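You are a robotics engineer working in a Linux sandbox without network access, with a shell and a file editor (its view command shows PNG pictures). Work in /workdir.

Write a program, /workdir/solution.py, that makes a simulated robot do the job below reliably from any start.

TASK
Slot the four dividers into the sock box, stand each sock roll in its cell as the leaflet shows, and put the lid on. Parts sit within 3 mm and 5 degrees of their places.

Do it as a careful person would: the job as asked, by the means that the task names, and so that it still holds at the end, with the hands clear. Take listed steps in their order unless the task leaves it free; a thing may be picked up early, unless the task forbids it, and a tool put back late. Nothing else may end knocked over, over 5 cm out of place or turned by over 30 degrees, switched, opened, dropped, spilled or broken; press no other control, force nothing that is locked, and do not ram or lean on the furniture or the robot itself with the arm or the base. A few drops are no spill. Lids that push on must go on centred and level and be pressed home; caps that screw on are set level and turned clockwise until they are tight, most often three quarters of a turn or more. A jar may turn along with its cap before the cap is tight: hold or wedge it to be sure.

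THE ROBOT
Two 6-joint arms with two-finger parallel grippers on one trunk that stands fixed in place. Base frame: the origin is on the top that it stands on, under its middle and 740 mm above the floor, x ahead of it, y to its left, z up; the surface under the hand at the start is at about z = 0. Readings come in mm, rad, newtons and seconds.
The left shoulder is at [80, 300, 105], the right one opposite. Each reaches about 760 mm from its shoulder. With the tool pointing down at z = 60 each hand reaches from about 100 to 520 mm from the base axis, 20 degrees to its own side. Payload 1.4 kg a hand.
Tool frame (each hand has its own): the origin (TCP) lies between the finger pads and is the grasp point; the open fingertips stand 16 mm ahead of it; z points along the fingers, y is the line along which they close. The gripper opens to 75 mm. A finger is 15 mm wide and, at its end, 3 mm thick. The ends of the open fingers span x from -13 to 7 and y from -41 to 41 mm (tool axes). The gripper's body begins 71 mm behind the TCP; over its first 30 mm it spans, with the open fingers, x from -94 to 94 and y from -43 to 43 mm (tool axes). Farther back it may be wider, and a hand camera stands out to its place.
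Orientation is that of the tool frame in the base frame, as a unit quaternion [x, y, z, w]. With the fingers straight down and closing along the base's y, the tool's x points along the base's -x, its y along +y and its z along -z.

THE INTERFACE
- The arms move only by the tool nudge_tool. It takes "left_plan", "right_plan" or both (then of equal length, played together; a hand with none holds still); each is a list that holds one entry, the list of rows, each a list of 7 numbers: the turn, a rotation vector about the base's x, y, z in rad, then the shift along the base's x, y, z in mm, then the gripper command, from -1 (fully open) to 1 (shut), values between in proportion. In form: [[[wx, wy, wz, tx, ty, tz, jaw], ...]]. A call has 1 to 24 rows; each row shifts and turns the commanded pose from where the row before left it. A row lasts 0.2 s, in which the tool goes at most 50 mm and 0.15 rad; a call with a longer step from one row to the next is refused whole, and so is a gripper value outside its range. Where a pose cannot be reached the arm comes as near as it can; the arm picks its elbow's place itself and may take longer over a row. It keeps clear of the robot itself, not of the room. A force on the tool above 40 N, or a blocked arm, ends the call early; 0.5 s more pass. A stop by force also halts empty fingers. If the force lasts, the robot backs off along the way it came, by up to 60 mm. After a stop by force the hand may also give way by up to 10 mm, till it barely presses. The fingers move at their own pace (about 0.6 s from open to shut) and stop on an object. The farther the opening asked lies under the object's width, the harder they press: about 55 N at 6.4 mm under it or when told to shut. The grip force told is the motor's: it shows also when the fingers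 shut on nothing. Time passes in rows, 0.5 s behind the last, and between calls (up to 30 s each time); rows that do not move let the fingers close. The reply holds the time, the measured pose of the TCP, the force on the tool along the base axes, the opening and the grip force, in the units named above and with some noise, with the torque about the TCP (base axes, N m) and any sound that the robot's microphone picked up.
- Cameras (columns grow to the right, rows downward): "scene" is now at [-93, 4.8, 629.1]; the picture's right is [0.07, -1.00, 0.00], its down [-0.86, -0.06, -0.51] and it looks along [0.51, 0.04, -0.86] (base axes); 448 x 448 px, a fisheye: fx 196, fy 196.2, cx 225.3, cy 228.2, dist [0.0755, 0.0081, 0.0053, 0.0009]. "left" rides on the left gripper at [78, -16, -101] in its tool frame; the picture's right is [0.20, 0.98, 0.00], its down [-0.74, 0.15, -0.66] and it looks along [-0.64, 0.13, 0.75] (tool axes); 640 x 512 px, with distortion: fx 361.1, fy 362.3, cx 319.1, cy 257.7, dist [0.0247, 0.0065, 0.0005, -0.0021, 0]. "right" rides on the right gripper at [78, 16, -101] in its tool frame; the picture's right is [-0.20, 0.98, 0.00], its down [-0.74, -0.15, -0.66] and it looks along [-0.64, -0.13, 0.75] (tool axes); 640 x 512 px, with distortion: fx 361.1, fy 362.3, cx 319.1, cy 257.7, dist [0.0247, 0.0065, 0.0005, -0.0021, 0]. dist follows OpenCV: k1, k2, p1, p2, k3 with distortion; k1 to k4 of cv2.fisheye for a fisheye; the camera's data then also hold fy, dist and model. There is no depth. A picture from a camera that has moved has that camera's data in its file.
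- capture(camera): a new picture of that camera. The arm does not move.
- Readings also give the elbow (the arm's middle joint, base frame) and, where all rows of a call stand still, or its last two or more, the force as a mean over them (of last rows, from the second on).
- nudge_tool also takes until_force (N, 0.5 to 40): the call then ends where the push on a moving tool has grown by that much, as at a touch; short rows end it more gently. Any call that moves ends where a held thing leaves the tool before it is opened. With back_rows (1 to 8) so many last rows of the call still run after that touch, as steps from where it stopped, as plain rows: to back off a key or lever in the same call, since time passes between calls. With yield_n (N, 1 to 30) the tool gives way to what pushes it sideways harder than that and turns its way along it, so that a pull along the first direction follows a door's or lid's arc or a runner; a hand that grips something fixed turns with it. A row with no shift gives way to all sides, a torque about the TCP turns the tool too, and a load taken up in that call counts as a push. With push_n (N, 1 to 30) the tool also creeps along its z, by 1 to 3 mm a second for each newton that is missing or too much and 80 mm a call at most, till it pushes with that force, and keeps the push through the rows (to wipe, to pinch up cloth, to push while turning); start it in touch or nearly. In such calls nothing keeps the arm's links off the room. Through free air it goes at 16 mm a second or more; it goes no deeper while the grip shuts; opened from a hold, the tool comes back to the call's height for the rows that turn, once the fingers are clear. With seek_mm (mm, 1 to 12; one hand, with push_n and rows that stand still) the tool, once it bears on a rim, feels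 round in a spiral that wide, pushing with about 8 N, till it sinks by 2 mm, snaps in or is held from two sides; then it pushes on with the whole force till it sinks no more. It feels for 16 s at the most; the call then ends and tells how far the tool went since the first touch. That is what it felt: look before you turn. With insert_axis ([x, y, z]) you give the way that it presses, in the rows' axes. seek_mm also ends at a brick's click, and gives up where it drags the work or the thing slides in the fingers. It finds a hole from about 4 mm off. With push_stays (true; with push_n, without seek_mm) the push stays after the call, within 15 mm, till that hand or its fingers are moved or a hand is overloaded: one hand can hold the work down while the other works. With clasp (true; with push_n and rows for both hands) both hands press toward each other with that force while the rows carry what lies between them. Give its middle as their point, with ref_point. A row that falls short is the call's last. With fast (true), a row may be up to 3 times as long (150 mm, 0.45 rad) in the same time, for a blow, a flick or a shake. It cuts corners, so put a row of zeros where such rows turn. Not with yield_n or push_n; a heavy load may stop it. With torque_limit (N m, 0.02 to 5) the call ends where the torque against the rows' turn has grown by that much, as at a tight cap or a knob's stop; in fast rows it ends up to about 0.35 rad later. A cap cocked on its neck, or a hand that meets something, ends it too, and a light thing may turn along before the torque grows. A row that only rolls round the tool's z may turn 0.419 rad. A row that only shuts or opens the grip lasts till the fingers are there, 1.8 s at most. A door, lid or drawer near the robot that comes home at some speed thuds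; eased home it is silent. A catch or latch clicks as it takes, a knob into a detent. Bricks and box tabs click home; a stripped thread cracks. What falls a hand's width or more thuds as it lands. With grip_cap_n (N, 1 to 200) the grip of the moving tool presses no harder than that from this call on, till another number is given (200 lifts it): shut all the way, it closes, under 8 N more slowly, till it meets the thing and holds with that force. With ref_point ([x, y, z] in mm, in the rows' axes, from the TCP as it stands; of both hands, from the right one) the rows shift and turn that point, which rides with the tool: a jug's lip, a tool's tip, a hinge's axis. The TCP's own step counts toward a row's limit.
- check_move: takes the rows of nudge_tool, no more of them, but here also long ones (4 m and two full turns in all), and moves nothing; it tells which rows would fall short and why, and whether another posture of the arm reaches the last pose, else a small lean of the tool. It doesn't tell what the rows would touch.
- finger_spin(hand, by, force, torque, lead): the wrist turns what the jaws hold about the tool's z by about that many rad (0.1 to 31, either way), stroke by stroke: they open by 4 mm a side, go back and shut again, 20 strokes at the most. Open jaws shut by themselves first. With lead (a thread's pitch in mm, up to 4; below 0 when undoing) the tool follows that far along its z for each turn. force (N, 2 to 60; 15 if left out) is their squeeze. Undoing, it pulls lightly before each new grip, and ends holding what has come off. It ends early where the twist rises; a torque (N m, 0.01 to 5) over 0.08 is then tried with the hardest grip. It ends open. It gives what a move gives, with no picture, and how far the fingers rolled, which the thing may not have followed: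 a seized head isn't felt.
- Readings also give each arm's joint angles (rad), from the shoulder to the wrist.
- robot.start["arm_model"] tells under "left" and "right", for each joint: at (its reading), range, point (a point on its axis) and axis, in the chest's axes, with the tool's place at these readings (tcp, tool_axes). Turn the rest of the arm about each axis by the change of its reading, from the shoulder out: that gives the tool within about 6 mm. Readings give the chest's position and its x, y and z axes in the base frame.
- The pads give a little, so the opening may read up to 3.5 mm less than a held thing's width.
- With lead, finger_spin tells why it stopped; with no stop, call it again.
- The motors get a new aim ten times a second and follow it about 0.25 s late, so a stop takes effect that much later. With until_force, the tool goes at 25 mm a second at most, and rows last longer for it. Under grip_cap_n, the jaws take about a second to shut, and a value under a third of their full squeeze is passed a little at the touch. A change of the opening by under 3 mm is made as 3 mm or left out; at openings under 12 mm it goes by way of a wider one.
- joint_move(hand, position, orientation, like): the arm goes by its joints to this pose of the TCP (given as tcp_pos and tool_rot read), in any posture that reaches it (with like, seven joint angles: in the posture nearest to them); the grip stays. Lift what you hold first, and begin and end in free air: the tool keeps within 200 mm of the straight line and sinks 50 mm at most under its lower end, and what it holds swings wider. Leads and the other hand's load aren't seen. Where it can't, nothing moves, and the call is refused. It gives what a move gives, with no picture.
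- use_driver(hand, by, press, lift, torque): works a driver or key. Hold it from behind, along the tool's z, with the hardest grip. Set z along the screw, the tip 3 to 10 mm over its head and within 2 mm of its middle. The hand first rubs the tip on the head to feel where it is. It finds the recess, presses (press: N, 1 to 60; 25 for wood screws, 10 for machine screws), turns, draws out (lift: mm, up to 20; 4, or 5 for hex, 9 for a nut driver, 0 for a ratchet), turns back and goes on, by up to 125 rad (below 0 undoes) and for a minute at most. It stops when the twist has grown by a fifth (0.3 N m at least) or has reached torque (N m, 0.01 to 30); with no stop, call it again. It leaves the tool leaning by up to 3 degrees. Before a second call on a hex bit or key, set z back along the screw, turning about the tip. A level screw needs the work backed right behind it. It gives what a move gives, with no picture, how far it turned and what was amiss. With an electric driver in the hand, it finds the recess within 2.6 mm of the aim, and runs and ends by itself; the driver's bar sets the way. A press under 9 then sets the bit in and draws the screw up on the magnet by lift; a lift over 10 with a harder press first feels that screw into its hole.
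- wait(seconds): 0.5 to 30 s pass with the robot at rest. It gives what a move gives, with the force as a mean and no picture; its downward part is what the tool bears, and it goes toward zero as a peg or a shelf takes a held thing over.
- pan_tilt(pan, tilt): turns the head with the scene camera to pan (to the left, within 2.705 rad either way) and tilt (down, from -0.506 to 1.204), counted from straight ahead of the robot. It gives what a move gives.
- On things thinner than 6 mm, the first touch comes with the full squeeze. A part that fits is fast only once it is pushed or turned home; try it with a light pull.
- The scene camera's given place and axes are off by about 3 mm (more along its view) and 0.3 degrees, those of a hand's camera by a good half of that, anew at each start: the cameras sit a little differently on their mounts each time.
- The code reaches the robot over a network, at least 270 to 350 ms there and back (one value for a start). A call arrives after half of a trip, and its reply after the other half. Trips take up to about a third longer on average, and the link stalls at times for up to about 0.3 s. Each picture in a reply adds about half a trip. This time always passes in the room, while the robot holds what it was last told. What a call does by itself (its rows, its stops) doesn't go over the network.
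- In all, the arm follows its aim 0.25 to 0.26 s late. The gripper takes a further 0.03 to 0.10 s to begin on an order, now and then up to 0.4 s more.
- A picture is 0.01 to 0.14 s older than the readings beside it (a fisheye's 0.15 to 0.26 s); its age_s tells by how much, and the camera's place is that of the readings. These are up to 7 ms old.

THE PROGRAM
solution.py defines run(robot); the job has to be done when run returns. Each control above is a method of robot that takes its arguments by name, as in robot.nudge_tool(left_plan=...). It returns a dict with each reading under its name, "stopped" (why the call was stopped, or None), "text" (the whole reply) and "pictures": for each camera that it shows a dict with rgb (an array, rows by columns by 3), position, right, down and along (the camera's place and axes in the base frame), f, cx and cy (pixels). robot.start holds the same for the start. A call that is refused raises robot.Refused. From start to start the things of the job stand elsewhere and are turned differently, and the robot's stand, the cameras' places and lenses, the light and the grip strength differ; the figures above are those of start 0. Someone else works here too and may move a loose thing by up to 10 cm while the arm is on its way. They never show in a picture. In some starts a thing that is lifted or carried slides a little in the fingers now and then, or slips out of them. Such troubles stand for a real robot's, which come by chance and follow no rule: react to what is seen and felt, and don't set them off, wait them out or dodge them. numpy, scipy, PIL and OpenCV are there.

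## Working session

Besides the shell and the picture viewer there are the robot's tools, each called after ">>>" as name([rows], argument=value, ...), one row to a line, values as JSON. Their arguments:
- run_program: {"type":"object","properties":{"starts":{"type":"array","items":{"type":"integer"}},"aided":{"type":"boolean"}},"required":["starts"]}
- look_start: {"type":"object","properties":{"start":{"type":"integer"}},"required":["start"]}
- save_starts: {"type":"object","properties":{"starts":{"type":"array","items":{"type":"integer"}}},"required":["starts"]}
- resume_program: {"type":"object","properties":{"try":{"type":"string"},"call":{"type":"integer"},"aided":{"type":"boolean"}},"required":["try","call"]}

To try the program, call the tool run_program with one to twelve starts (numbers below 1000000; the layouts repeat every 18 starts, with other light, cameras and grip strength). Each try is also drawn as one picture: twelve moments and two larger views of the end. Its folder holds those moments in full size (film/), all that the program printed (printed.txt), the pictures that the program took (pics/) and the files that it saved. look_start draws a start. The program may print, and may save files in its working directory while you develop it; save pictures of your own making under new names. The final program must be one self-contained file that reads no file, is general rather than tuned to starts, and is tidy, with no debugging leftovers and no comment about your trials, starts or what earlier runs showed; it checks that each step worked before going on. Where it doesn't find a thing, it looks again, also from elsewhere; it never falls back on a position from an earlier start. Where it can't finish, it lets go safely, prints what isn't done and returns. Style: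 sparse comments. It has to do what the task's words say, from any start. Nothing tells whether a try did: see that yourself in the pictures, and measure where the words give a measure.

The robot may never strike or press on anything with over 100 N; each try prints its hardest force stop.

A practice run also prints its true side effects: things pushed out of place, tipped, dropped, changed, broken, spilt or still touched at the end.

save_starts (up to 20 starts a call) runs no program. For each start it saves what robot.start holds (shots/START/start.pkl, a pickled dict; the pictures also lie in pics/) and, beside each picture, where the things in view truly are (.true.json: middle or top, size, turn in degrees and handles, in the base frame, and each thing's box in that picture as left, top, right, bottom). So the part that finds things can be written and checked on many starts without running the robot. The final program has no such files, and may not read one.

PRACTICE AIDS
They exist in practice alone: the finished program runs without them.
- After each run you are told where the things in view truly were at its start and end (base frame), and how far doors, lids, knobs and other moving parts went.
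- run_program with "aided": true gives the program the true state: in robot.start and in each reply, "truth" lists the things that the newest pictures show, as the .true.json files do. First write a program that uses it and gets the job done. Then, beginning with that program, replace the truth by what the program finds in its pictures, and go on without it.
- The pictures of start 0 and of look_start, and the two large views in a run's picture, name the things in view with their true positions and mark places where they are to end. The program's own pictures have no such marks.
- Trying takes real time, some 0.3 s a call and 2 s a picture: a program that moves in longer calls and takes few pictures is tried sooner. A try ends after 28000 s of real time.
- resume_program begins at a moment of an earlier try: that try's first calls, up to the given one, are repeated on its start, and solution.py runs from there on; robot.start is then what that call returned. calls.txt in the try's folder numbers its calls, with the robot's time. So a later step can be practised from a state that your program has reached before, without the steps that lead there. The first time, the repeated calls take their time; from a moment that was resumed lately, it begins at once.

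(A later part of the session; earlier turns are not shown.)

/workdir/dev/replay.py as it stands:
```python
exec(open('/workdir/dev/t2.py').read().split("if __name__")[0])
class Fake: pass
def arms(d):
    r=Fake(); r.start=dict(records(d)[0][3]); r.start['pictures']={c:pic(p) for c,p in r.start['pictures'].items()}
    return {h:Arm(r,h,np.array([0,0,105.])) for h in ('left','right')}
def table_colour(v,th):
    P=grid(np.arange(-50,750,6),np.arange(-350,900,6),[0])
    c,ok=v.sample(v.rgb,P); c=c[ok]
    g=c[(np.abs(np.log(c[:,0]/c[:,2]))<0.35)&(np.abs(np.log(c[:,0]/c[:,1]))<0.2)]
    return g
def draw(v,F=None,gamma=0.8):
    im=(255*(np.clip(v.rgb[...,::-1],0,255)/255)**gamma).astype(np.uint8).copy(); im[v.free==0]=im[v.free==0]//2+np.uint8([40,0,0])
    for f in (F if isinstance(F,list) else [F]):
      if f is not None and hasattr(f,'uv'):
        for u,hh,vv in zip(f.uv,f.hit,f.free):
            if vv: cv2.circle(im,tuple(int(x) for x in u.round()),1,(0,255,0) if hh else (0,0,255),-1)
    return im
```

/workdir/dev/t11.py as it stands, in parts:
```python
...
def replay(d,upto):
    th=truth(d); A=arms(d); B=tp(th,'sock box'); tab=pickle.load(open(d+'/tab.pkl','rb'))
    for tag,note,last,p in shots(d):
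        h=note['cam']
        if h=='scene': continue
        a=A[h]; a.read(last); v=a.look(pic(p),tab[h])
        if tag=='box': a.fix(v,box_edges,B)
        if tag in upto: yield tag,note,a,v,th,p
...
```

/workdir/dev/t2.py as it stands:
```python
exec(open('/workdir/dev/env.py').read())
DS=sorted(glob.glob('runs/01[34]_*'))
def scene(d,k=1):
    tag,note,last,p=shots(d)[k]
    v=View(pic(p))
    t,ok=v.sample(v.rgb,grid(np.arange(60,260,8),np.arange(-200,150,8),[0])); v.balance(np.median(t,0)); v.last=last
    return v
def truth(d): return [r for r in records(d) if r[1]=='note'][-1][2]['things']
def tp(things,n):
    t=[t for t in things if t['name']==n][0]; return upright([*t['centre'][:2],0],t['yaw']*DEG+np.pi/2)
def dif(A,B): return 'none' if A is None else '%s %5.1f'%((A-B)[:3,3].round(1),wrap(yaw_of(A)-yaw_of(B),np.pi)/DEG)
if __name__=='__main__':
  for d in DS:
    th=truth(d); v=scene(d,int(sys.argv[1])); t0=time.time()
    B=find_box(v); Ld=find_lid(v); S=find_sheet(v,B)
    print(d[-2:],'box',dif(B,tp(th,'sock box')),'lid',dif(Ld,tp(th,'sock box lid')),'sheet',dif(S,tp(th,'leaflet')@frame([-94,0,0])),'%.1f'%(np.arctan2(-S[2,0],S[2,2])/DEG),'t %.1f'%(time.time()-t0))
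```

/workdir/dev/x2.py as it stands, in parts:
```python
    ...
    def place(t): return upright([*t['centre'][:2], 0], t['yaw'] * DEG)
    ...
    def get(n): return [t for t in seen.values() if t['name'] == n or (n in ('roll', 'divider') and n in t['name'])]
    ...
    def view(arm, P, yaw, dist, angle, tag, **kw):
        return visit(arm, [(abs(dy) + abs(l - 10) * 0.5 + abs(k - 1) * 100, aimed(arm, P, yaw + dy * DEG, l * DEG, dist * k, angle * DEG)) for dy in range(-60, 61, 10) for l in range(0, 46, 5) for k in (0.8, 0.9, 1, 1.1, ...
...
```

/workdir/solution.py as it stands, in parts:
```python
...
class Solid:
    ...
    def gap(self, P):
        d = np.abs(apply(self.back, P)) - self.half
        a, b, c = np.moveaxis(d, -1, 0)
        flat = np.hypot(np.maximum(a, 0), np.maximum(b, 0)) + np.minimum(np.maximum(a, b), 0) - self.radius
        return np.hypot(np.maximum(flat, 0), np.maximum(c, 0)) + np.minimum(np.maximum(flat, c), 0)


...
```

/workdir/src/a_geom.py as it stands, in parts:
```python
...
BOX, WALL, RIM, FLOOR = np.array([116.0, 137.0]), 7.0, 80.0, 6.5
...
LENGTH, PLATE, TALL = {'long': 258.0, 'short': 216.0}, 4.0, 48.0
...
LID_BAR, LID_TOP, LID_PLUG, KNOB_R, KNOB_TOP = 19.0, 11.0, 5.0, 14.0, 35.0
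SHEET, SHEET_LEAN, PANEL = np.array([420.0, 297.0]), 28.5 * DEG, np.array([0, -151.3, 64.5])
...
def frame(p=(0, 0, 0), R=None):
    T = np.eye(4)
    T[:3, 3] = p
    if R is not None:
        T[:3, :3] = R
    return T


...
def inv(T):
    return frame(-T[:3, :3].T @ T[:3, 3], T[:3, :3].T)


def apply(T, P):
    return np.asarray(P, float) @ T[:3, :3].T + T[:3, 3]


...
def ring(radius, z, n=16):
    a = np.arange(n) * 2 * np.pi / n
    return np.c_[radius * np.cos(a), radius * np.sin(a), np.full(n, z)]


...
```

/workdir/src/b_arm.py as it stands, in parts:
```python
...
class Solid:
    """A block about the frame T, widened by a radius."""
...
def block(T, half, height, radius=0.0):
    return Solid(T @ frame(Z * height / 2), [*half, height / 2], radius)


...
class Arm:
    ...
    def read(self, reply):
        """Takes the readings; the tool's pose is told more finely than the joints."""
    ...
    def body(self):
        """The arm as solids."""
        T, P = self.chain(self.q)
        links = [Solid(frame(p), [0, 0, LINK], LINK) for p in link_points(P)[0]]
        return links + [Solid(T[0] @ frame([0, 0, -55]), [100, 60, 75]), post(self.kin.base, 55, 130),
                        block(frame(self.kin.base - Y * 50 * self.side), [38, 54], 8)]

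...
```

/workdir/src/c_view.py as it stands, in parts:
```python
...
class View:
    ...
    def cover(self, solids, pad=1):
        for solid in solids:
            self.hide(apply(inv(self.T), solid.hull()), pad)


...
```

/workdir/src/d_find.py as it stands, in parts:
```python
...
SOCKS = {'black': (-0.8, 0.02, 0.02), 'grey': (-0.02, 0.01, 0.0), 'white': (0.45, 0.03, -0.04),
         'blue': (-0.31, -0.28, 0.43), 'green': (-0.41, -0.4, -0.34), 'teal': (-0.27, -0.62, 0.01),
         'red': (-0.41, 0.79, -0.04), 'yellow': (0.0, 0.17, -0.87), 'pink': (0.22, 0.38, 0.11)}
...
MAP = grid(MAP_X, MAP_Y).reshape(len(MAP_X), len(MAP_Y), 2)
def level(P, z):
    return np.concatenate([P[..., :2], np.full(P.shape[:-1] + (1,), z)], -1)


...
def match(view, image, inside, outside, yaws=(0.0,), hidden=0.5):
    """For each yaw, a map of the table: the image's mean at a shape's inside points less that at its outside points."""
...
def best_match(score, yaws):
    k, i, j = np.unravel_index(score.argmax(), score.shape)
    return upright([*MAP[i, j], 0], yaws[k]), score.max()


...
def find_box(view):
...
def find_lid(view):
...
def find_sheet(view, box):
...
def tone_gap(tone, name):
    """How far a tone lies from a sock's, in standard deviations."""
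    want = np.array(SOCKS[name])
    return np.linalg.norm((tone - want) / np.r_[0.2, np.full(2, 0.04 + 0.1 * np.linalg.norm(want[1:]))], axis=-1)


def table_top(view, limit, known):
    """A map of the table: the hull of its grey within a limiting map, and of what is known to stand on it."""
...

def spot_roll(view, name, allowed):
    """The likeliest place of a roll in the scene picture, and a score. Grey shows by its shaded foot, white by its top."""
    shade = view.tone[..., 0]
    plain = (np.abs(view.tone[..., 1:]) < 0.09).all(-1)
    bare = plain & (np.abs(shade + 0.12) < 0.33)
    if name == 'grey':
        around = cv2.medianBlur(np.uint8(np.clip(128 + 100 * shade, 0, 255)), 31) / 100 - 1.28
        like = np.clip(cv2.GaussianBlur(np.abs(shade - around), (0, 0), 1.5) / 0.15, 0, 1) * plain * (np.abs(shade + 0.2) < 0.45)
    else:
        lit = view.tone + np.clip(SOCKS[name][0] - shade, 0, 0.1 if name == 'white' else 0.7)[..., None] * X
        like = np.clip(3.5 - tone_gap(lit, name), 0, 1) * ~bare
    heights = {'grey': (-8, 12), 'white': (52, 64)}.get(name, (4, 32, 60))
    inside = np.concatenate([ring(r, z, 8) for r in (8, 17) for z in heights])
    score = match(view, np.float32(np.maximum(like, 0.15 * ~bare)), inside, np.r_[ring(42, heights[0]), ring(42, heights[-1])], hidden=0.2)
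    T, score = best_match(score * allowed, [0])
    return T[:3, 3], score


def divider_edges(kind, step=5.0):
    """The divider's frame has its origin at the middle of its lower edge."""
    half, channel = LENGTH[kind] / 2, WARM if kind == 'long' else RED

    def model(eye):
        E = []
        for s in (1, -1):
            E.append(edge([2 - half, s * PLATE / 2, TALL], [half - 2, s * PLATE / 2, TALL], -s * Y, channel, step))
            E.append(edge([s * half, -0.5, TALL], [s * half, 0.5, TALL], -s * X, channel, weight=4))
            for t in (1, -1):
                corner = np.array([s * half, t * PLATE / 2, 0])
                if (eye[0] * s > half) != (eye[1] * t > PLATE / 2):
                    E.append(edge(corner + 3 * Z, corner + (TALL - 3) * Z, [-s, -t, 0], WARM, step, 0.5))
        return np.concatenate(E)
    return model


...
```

View /tmp/m.png

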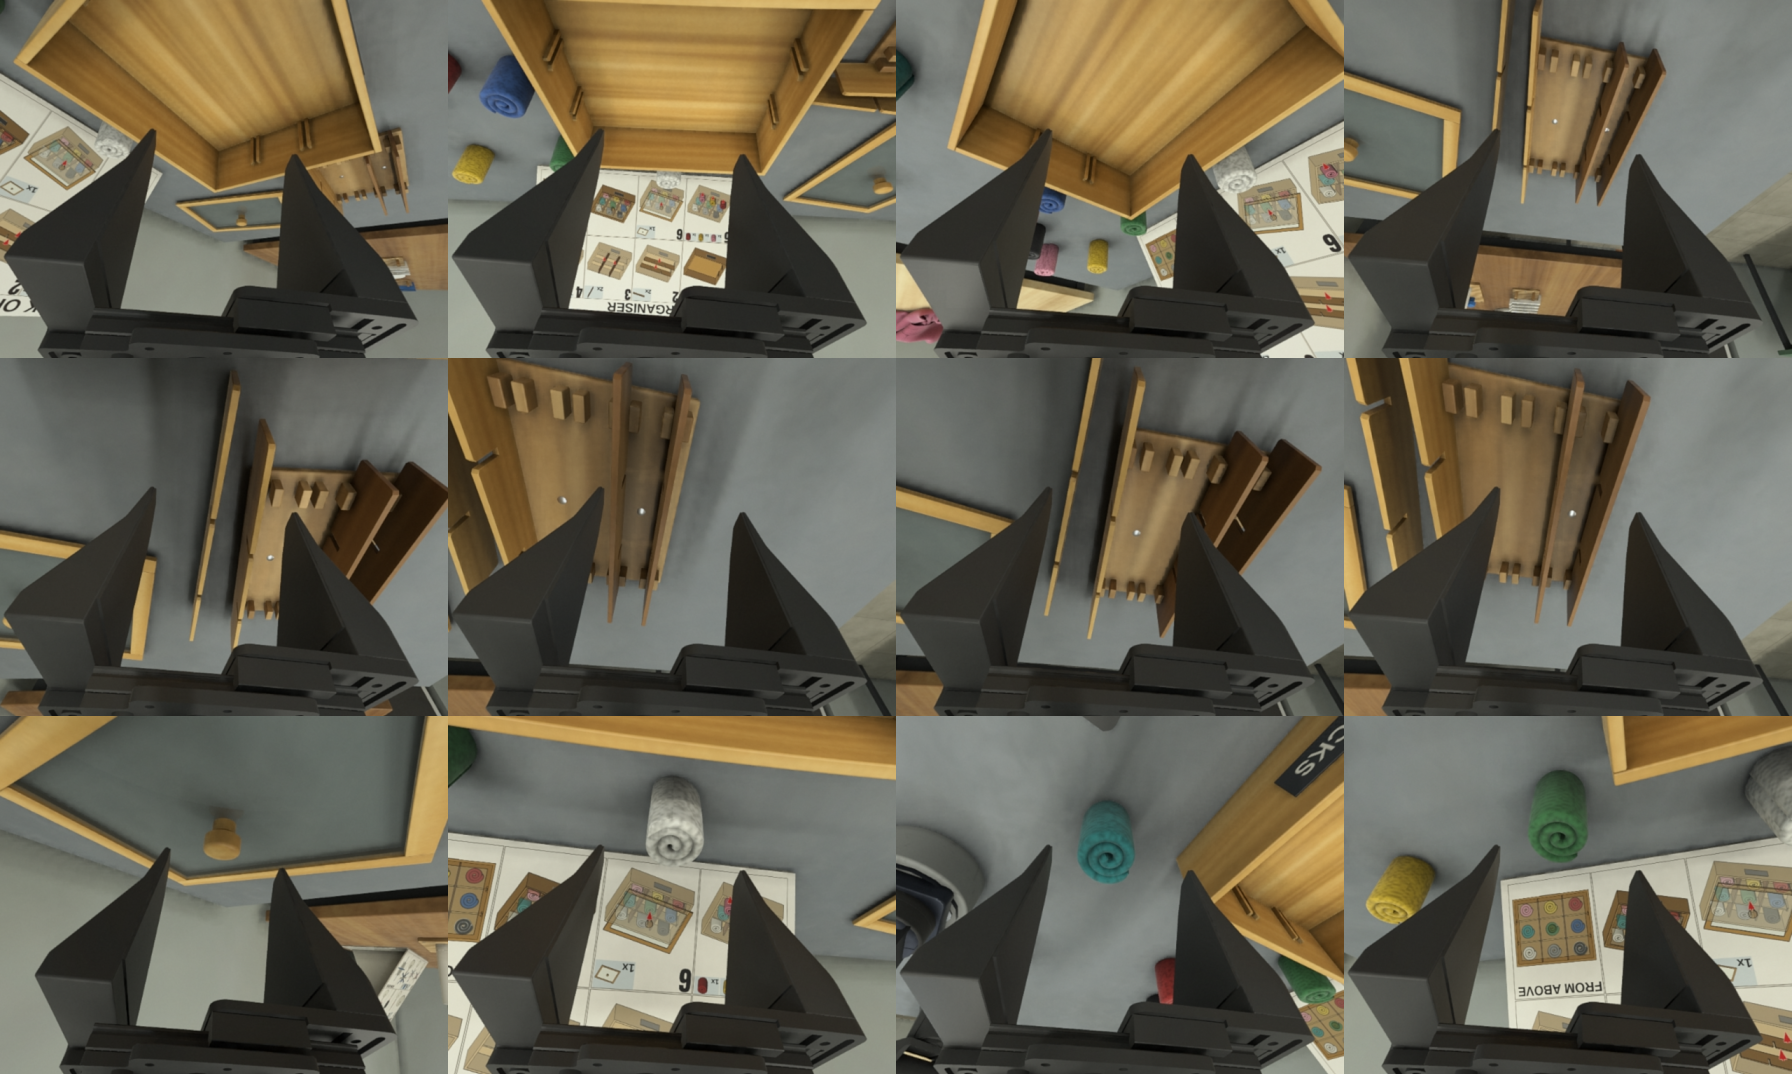

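```bash
cd /workdir && python3 - <<'E'
s=open('src/d_find.py').read()
a=s.index('def spot_roll'); b=s.index('def divider_edges')
new='''def roll_hints(view):
    """A map of how likely the scene picture makes a roll. Grey shows by its shaded foot, white by its top."""
    shade, maps = view.tone[..., 0], []
    plain = (np.abs(view.tone[..., 1:]) < 0.09).all(-1)
    bare = plain & (np.abs(shade + 0.12) < 0.33)
    for name, tone in SOCKS.items():
        if name == 'grey':
            around = cv2.medianBlur(np.uint8(np.clip(128 + 100 * shade, 0, 255)), 31) / 100 - 1.28
            like = np.clip(cv2.GaussianBlur(np.abs(shade - around), (0, 0), 1.5) / 0.15, 0, 1) * plain * (np.abs(shade + 0.2) < 0.45)
        else:
            lit = view.tone + np.clip(tone[0] - shade, 0, 0.1 if name == 'white' else 0.7)[..., None] * X
            like = np.clip(3.5 - tone_gap(lit, name), 0, 1) * ~bare
        heights = {'grey': (-8, 12), 'white': (52, 64)}.get(name, (4, 32, 60))
        inside, outside = np.concatenate([ring(r, z, 8) for r in (8, 17) for z in heights]), np.r_[ring(42, heights[0]), ring(42, heights[-1])]
        maps.append(match(view, np.float32(np.maximum(like, 0.15 * ~bare)), inside, outside, hidden=0.2)[0])
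    return np.max(maps, 0)


def rack_hints(view):
    """A map of how much wood stands about each place."""
    return match(view, view.wood, np.concatenate([ring(r, TALL / 2, r // 3) for r in (30, 60, 90, 120)]), ring(220, 0, 40), hidden=0)[0]


'''
open('src/d_find.py','w').write(s[:a]+new+s[b:])
E
cat > dev/t27.py <<'E'
exec(open('/workdir/dev/replay.py').read())
for d in DS:
  o=d[-2:]
  for k in (0,1):
    th=truth(d); v=scene(d,k); A=arms(d)
    for a in A.values(): a.read(v.last); v.cover(a.body())
    v.cover(MAST); t0=time.time()
    B=find_box(v); Ld=find_lid(v); S=find_sheet(v,B)
    if Ld is None or S is None: o+=' | missing %s %s'%(Ld is None,S is None); continue
    P=level(MAP,0); top=table_top(v,apply(inv(B),P)[...,0]<(inv(B)@S)[0,3]+100,np.min([block(T,BOX,RIM).gap(P) for T in (B,Ld)],0)<40)
    v.cover([block(B,BOX,RIM),block(Ld,BOX,LID_TOP),Solid(S@frame([0,0,SHEET[1]/2]),[0,*SHEET/2])])
    r=rack_hints(v)-np.linalg.norm(MAP-B[:2,3],axis=2)/2000; T,s=best_match((r+1)*top,[0])
    c=np.mean([t['centre'][:2] for t in th if 'divider' in t['name']],0)
    o+=' | box %s lid %s rack %s %.2f t %.1f'%(dif(B,tp(th,'sock box')),dif(Ld,tp(th,'sock box lid')),(T[:2,3]-c).round(),s-1,time.time()-t0)
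  print(o)
E
python3 dev/t27.py
```

```text
Traceback (most recent call last):
  File "/workdir/dev/t27.py", line 12, in <module>
    r=rack_hints(v)-np.linalg.norm(MAP-B[:2,3],axis=2)/2000; T,s=best_match((r+1)*top,[0])
                                                                 ~~~~~~~~~~^^^^^^^^^^^^^^^
  File "/workdir/src/d_find.py", line 38, in best_match
    k, i, j = np.unravel_index(score.argmax(), score.shape)
    ^^^^^^^
ValueError: not enough values to unpack (expected 3, got 2)
```

```bash
cd /workdir && sed -i 's/best_match((r+1)\*top,\[0\])/best_match(((r+1)*top)[None],[0])/' dev/t27.py && python3 dev/t27.py
```

```text
18 | box [0.4 4.3 0. ]   0.5 lid [3.3 6.3 0. ]   0.5 rack [  56. -298.] -0.00 t 1.7 | box [0.6 4.2 0. ]   0.3 lid [1.3 6.9 0. ]   0.5 rack [20.  2.] 0.39 t 1.7
19 | box [3.4 4.1 0. ]  -0.1 lid [4.9 6.1 0. ]   0.6 rack [ 16. -73.] 0.22 t 1.7 | box [3.4 4.  0. ]   0.1 lid [5.1 6.3 0. ]   0.2 rack [16. -9.] 0.48 t 1.7Traceback (most recent call last):
  File "/workdir/dev/t27.py", line 8, in <module>
    B=find_box(v); Ld=find_lid(v); S=find_sheet(v,B)
                                     ~~~~~~~~~~^^^^^
  File "/workdir/src/d_find.py", line 97, in find_sheet
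    yaws = yaw_of(box) + np.arange(-40, 41, 2) * DEG
           ~~~~~~^^^^^
  File "/workdir/src/a_geom.py", line 54, in yaw_of
    return np.arctan2(T[1, 0], T[0, 0])
                      ~^^^^^^
TypeError: 'NoneType' object is not subscriptable
```

```bash
cd /workdir && sed -i 's/for k in (0,1):/for k in (1,):/' dev/t27.py && python3 dev/t27.py
```

```text
18 | box [0.6 4.2 0. ]   0.3 lid [1.3 6.9 0. ]   0.5 rack [20.  2.] 0.39 t 1.5
19 | box [3.4 4.  0. ]   0.1 lid [5.1 6.3 0. ]   0.2 rack [16. -9.] 0.48 t 1.5
20 | box [4.6 4.9 0. ]  -0.4 lid [ 7.8 10.   0. ]   0.2 rack [2. 5.] 0.36 t 1.6
21 | box [-1.   4.5  0. ]   0.2 lid [-0.7  0.4  0. ]   0.1 rack [ 62. -32.] 0.38 t 1.6
22 | box [-3.6  4.1  0. ]   0.7 lid [-3.9  2.4  0. ]  -0.6 rack [-4.  6.] 0.40 t 1.7
23 | box [6.7 4.1 0. ]  -0.1 lid [10.   6.6  0. ]  -0.6 rack [76. -8.] 0.42 t 1.7
24 | box [3.3 5.4 0. ]   0.2 lid [ 5.2 10.8  0. ]   0.6 rack [44. -1.] 0.31 t 1.7
25 | box [3.6 1.3 0. ]   0.1 lid [1.6 1.1 0. ]   0.1 rack [ 24. -20.] 0.33 t 1.6
26 | box [5.5 4.2 0. ]   0.1 lid [ 8.4 10.7  0. ]   0.3 rack [8. 1.] 0.53 t 1.6
27 | box [12.7  4.3  0. ]  -0.5 lid [16.8 13.1  0. ]  -1.5 rack [37. -6.] 0.26 t 1.5
28 | box [3.5 4.1 0. ]   0.0 lid [3.8 5.1 0. ]   0.3 rack [ 58. -29.] 0.38 t 1.4
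29 | box [-3.1  7.   0. ]   0.3 lid [-2.7  8.   0. ]   0.1 rack [  6. -12.] 0.47 t 1.4
30 | box [5.  2.4 0. ]   0.2 lid [7.2 7.8 0. ]   0.9 rack [30. -6.] 0.33 t 1.4
31 | box [-2.3 -2.3  0. ]  -0.2 lid [-3.3 -3.2  0. ]  -0.1 rack [ 72. -10.] 0.31 t 1.4
32 | box [4.  6.2 0. ]   0.0 lid [7.9 9.5 0. ]  -0.6 rack [17. -7.] 0.39 t 1.4
33 | box [-3.4 -2.4  0. ]  -0.2 lid [-1.6 -3.9  0. ]  -0.2 rack [ 31. -12.] 0.49 t 1.4
34 | box [ 5.8 -0.9  0. ]   0.2 lid [ 8.6 -0.4  0. ]  -0.4 rack [ 26. -10.] 0.38 t 1.4
35 | box [1.7 6.9 0. ]   0.0 lid [ 3.  10.5  0. ]  -0.6 rack [ 3. 16.] 0.36 t 1.4
```

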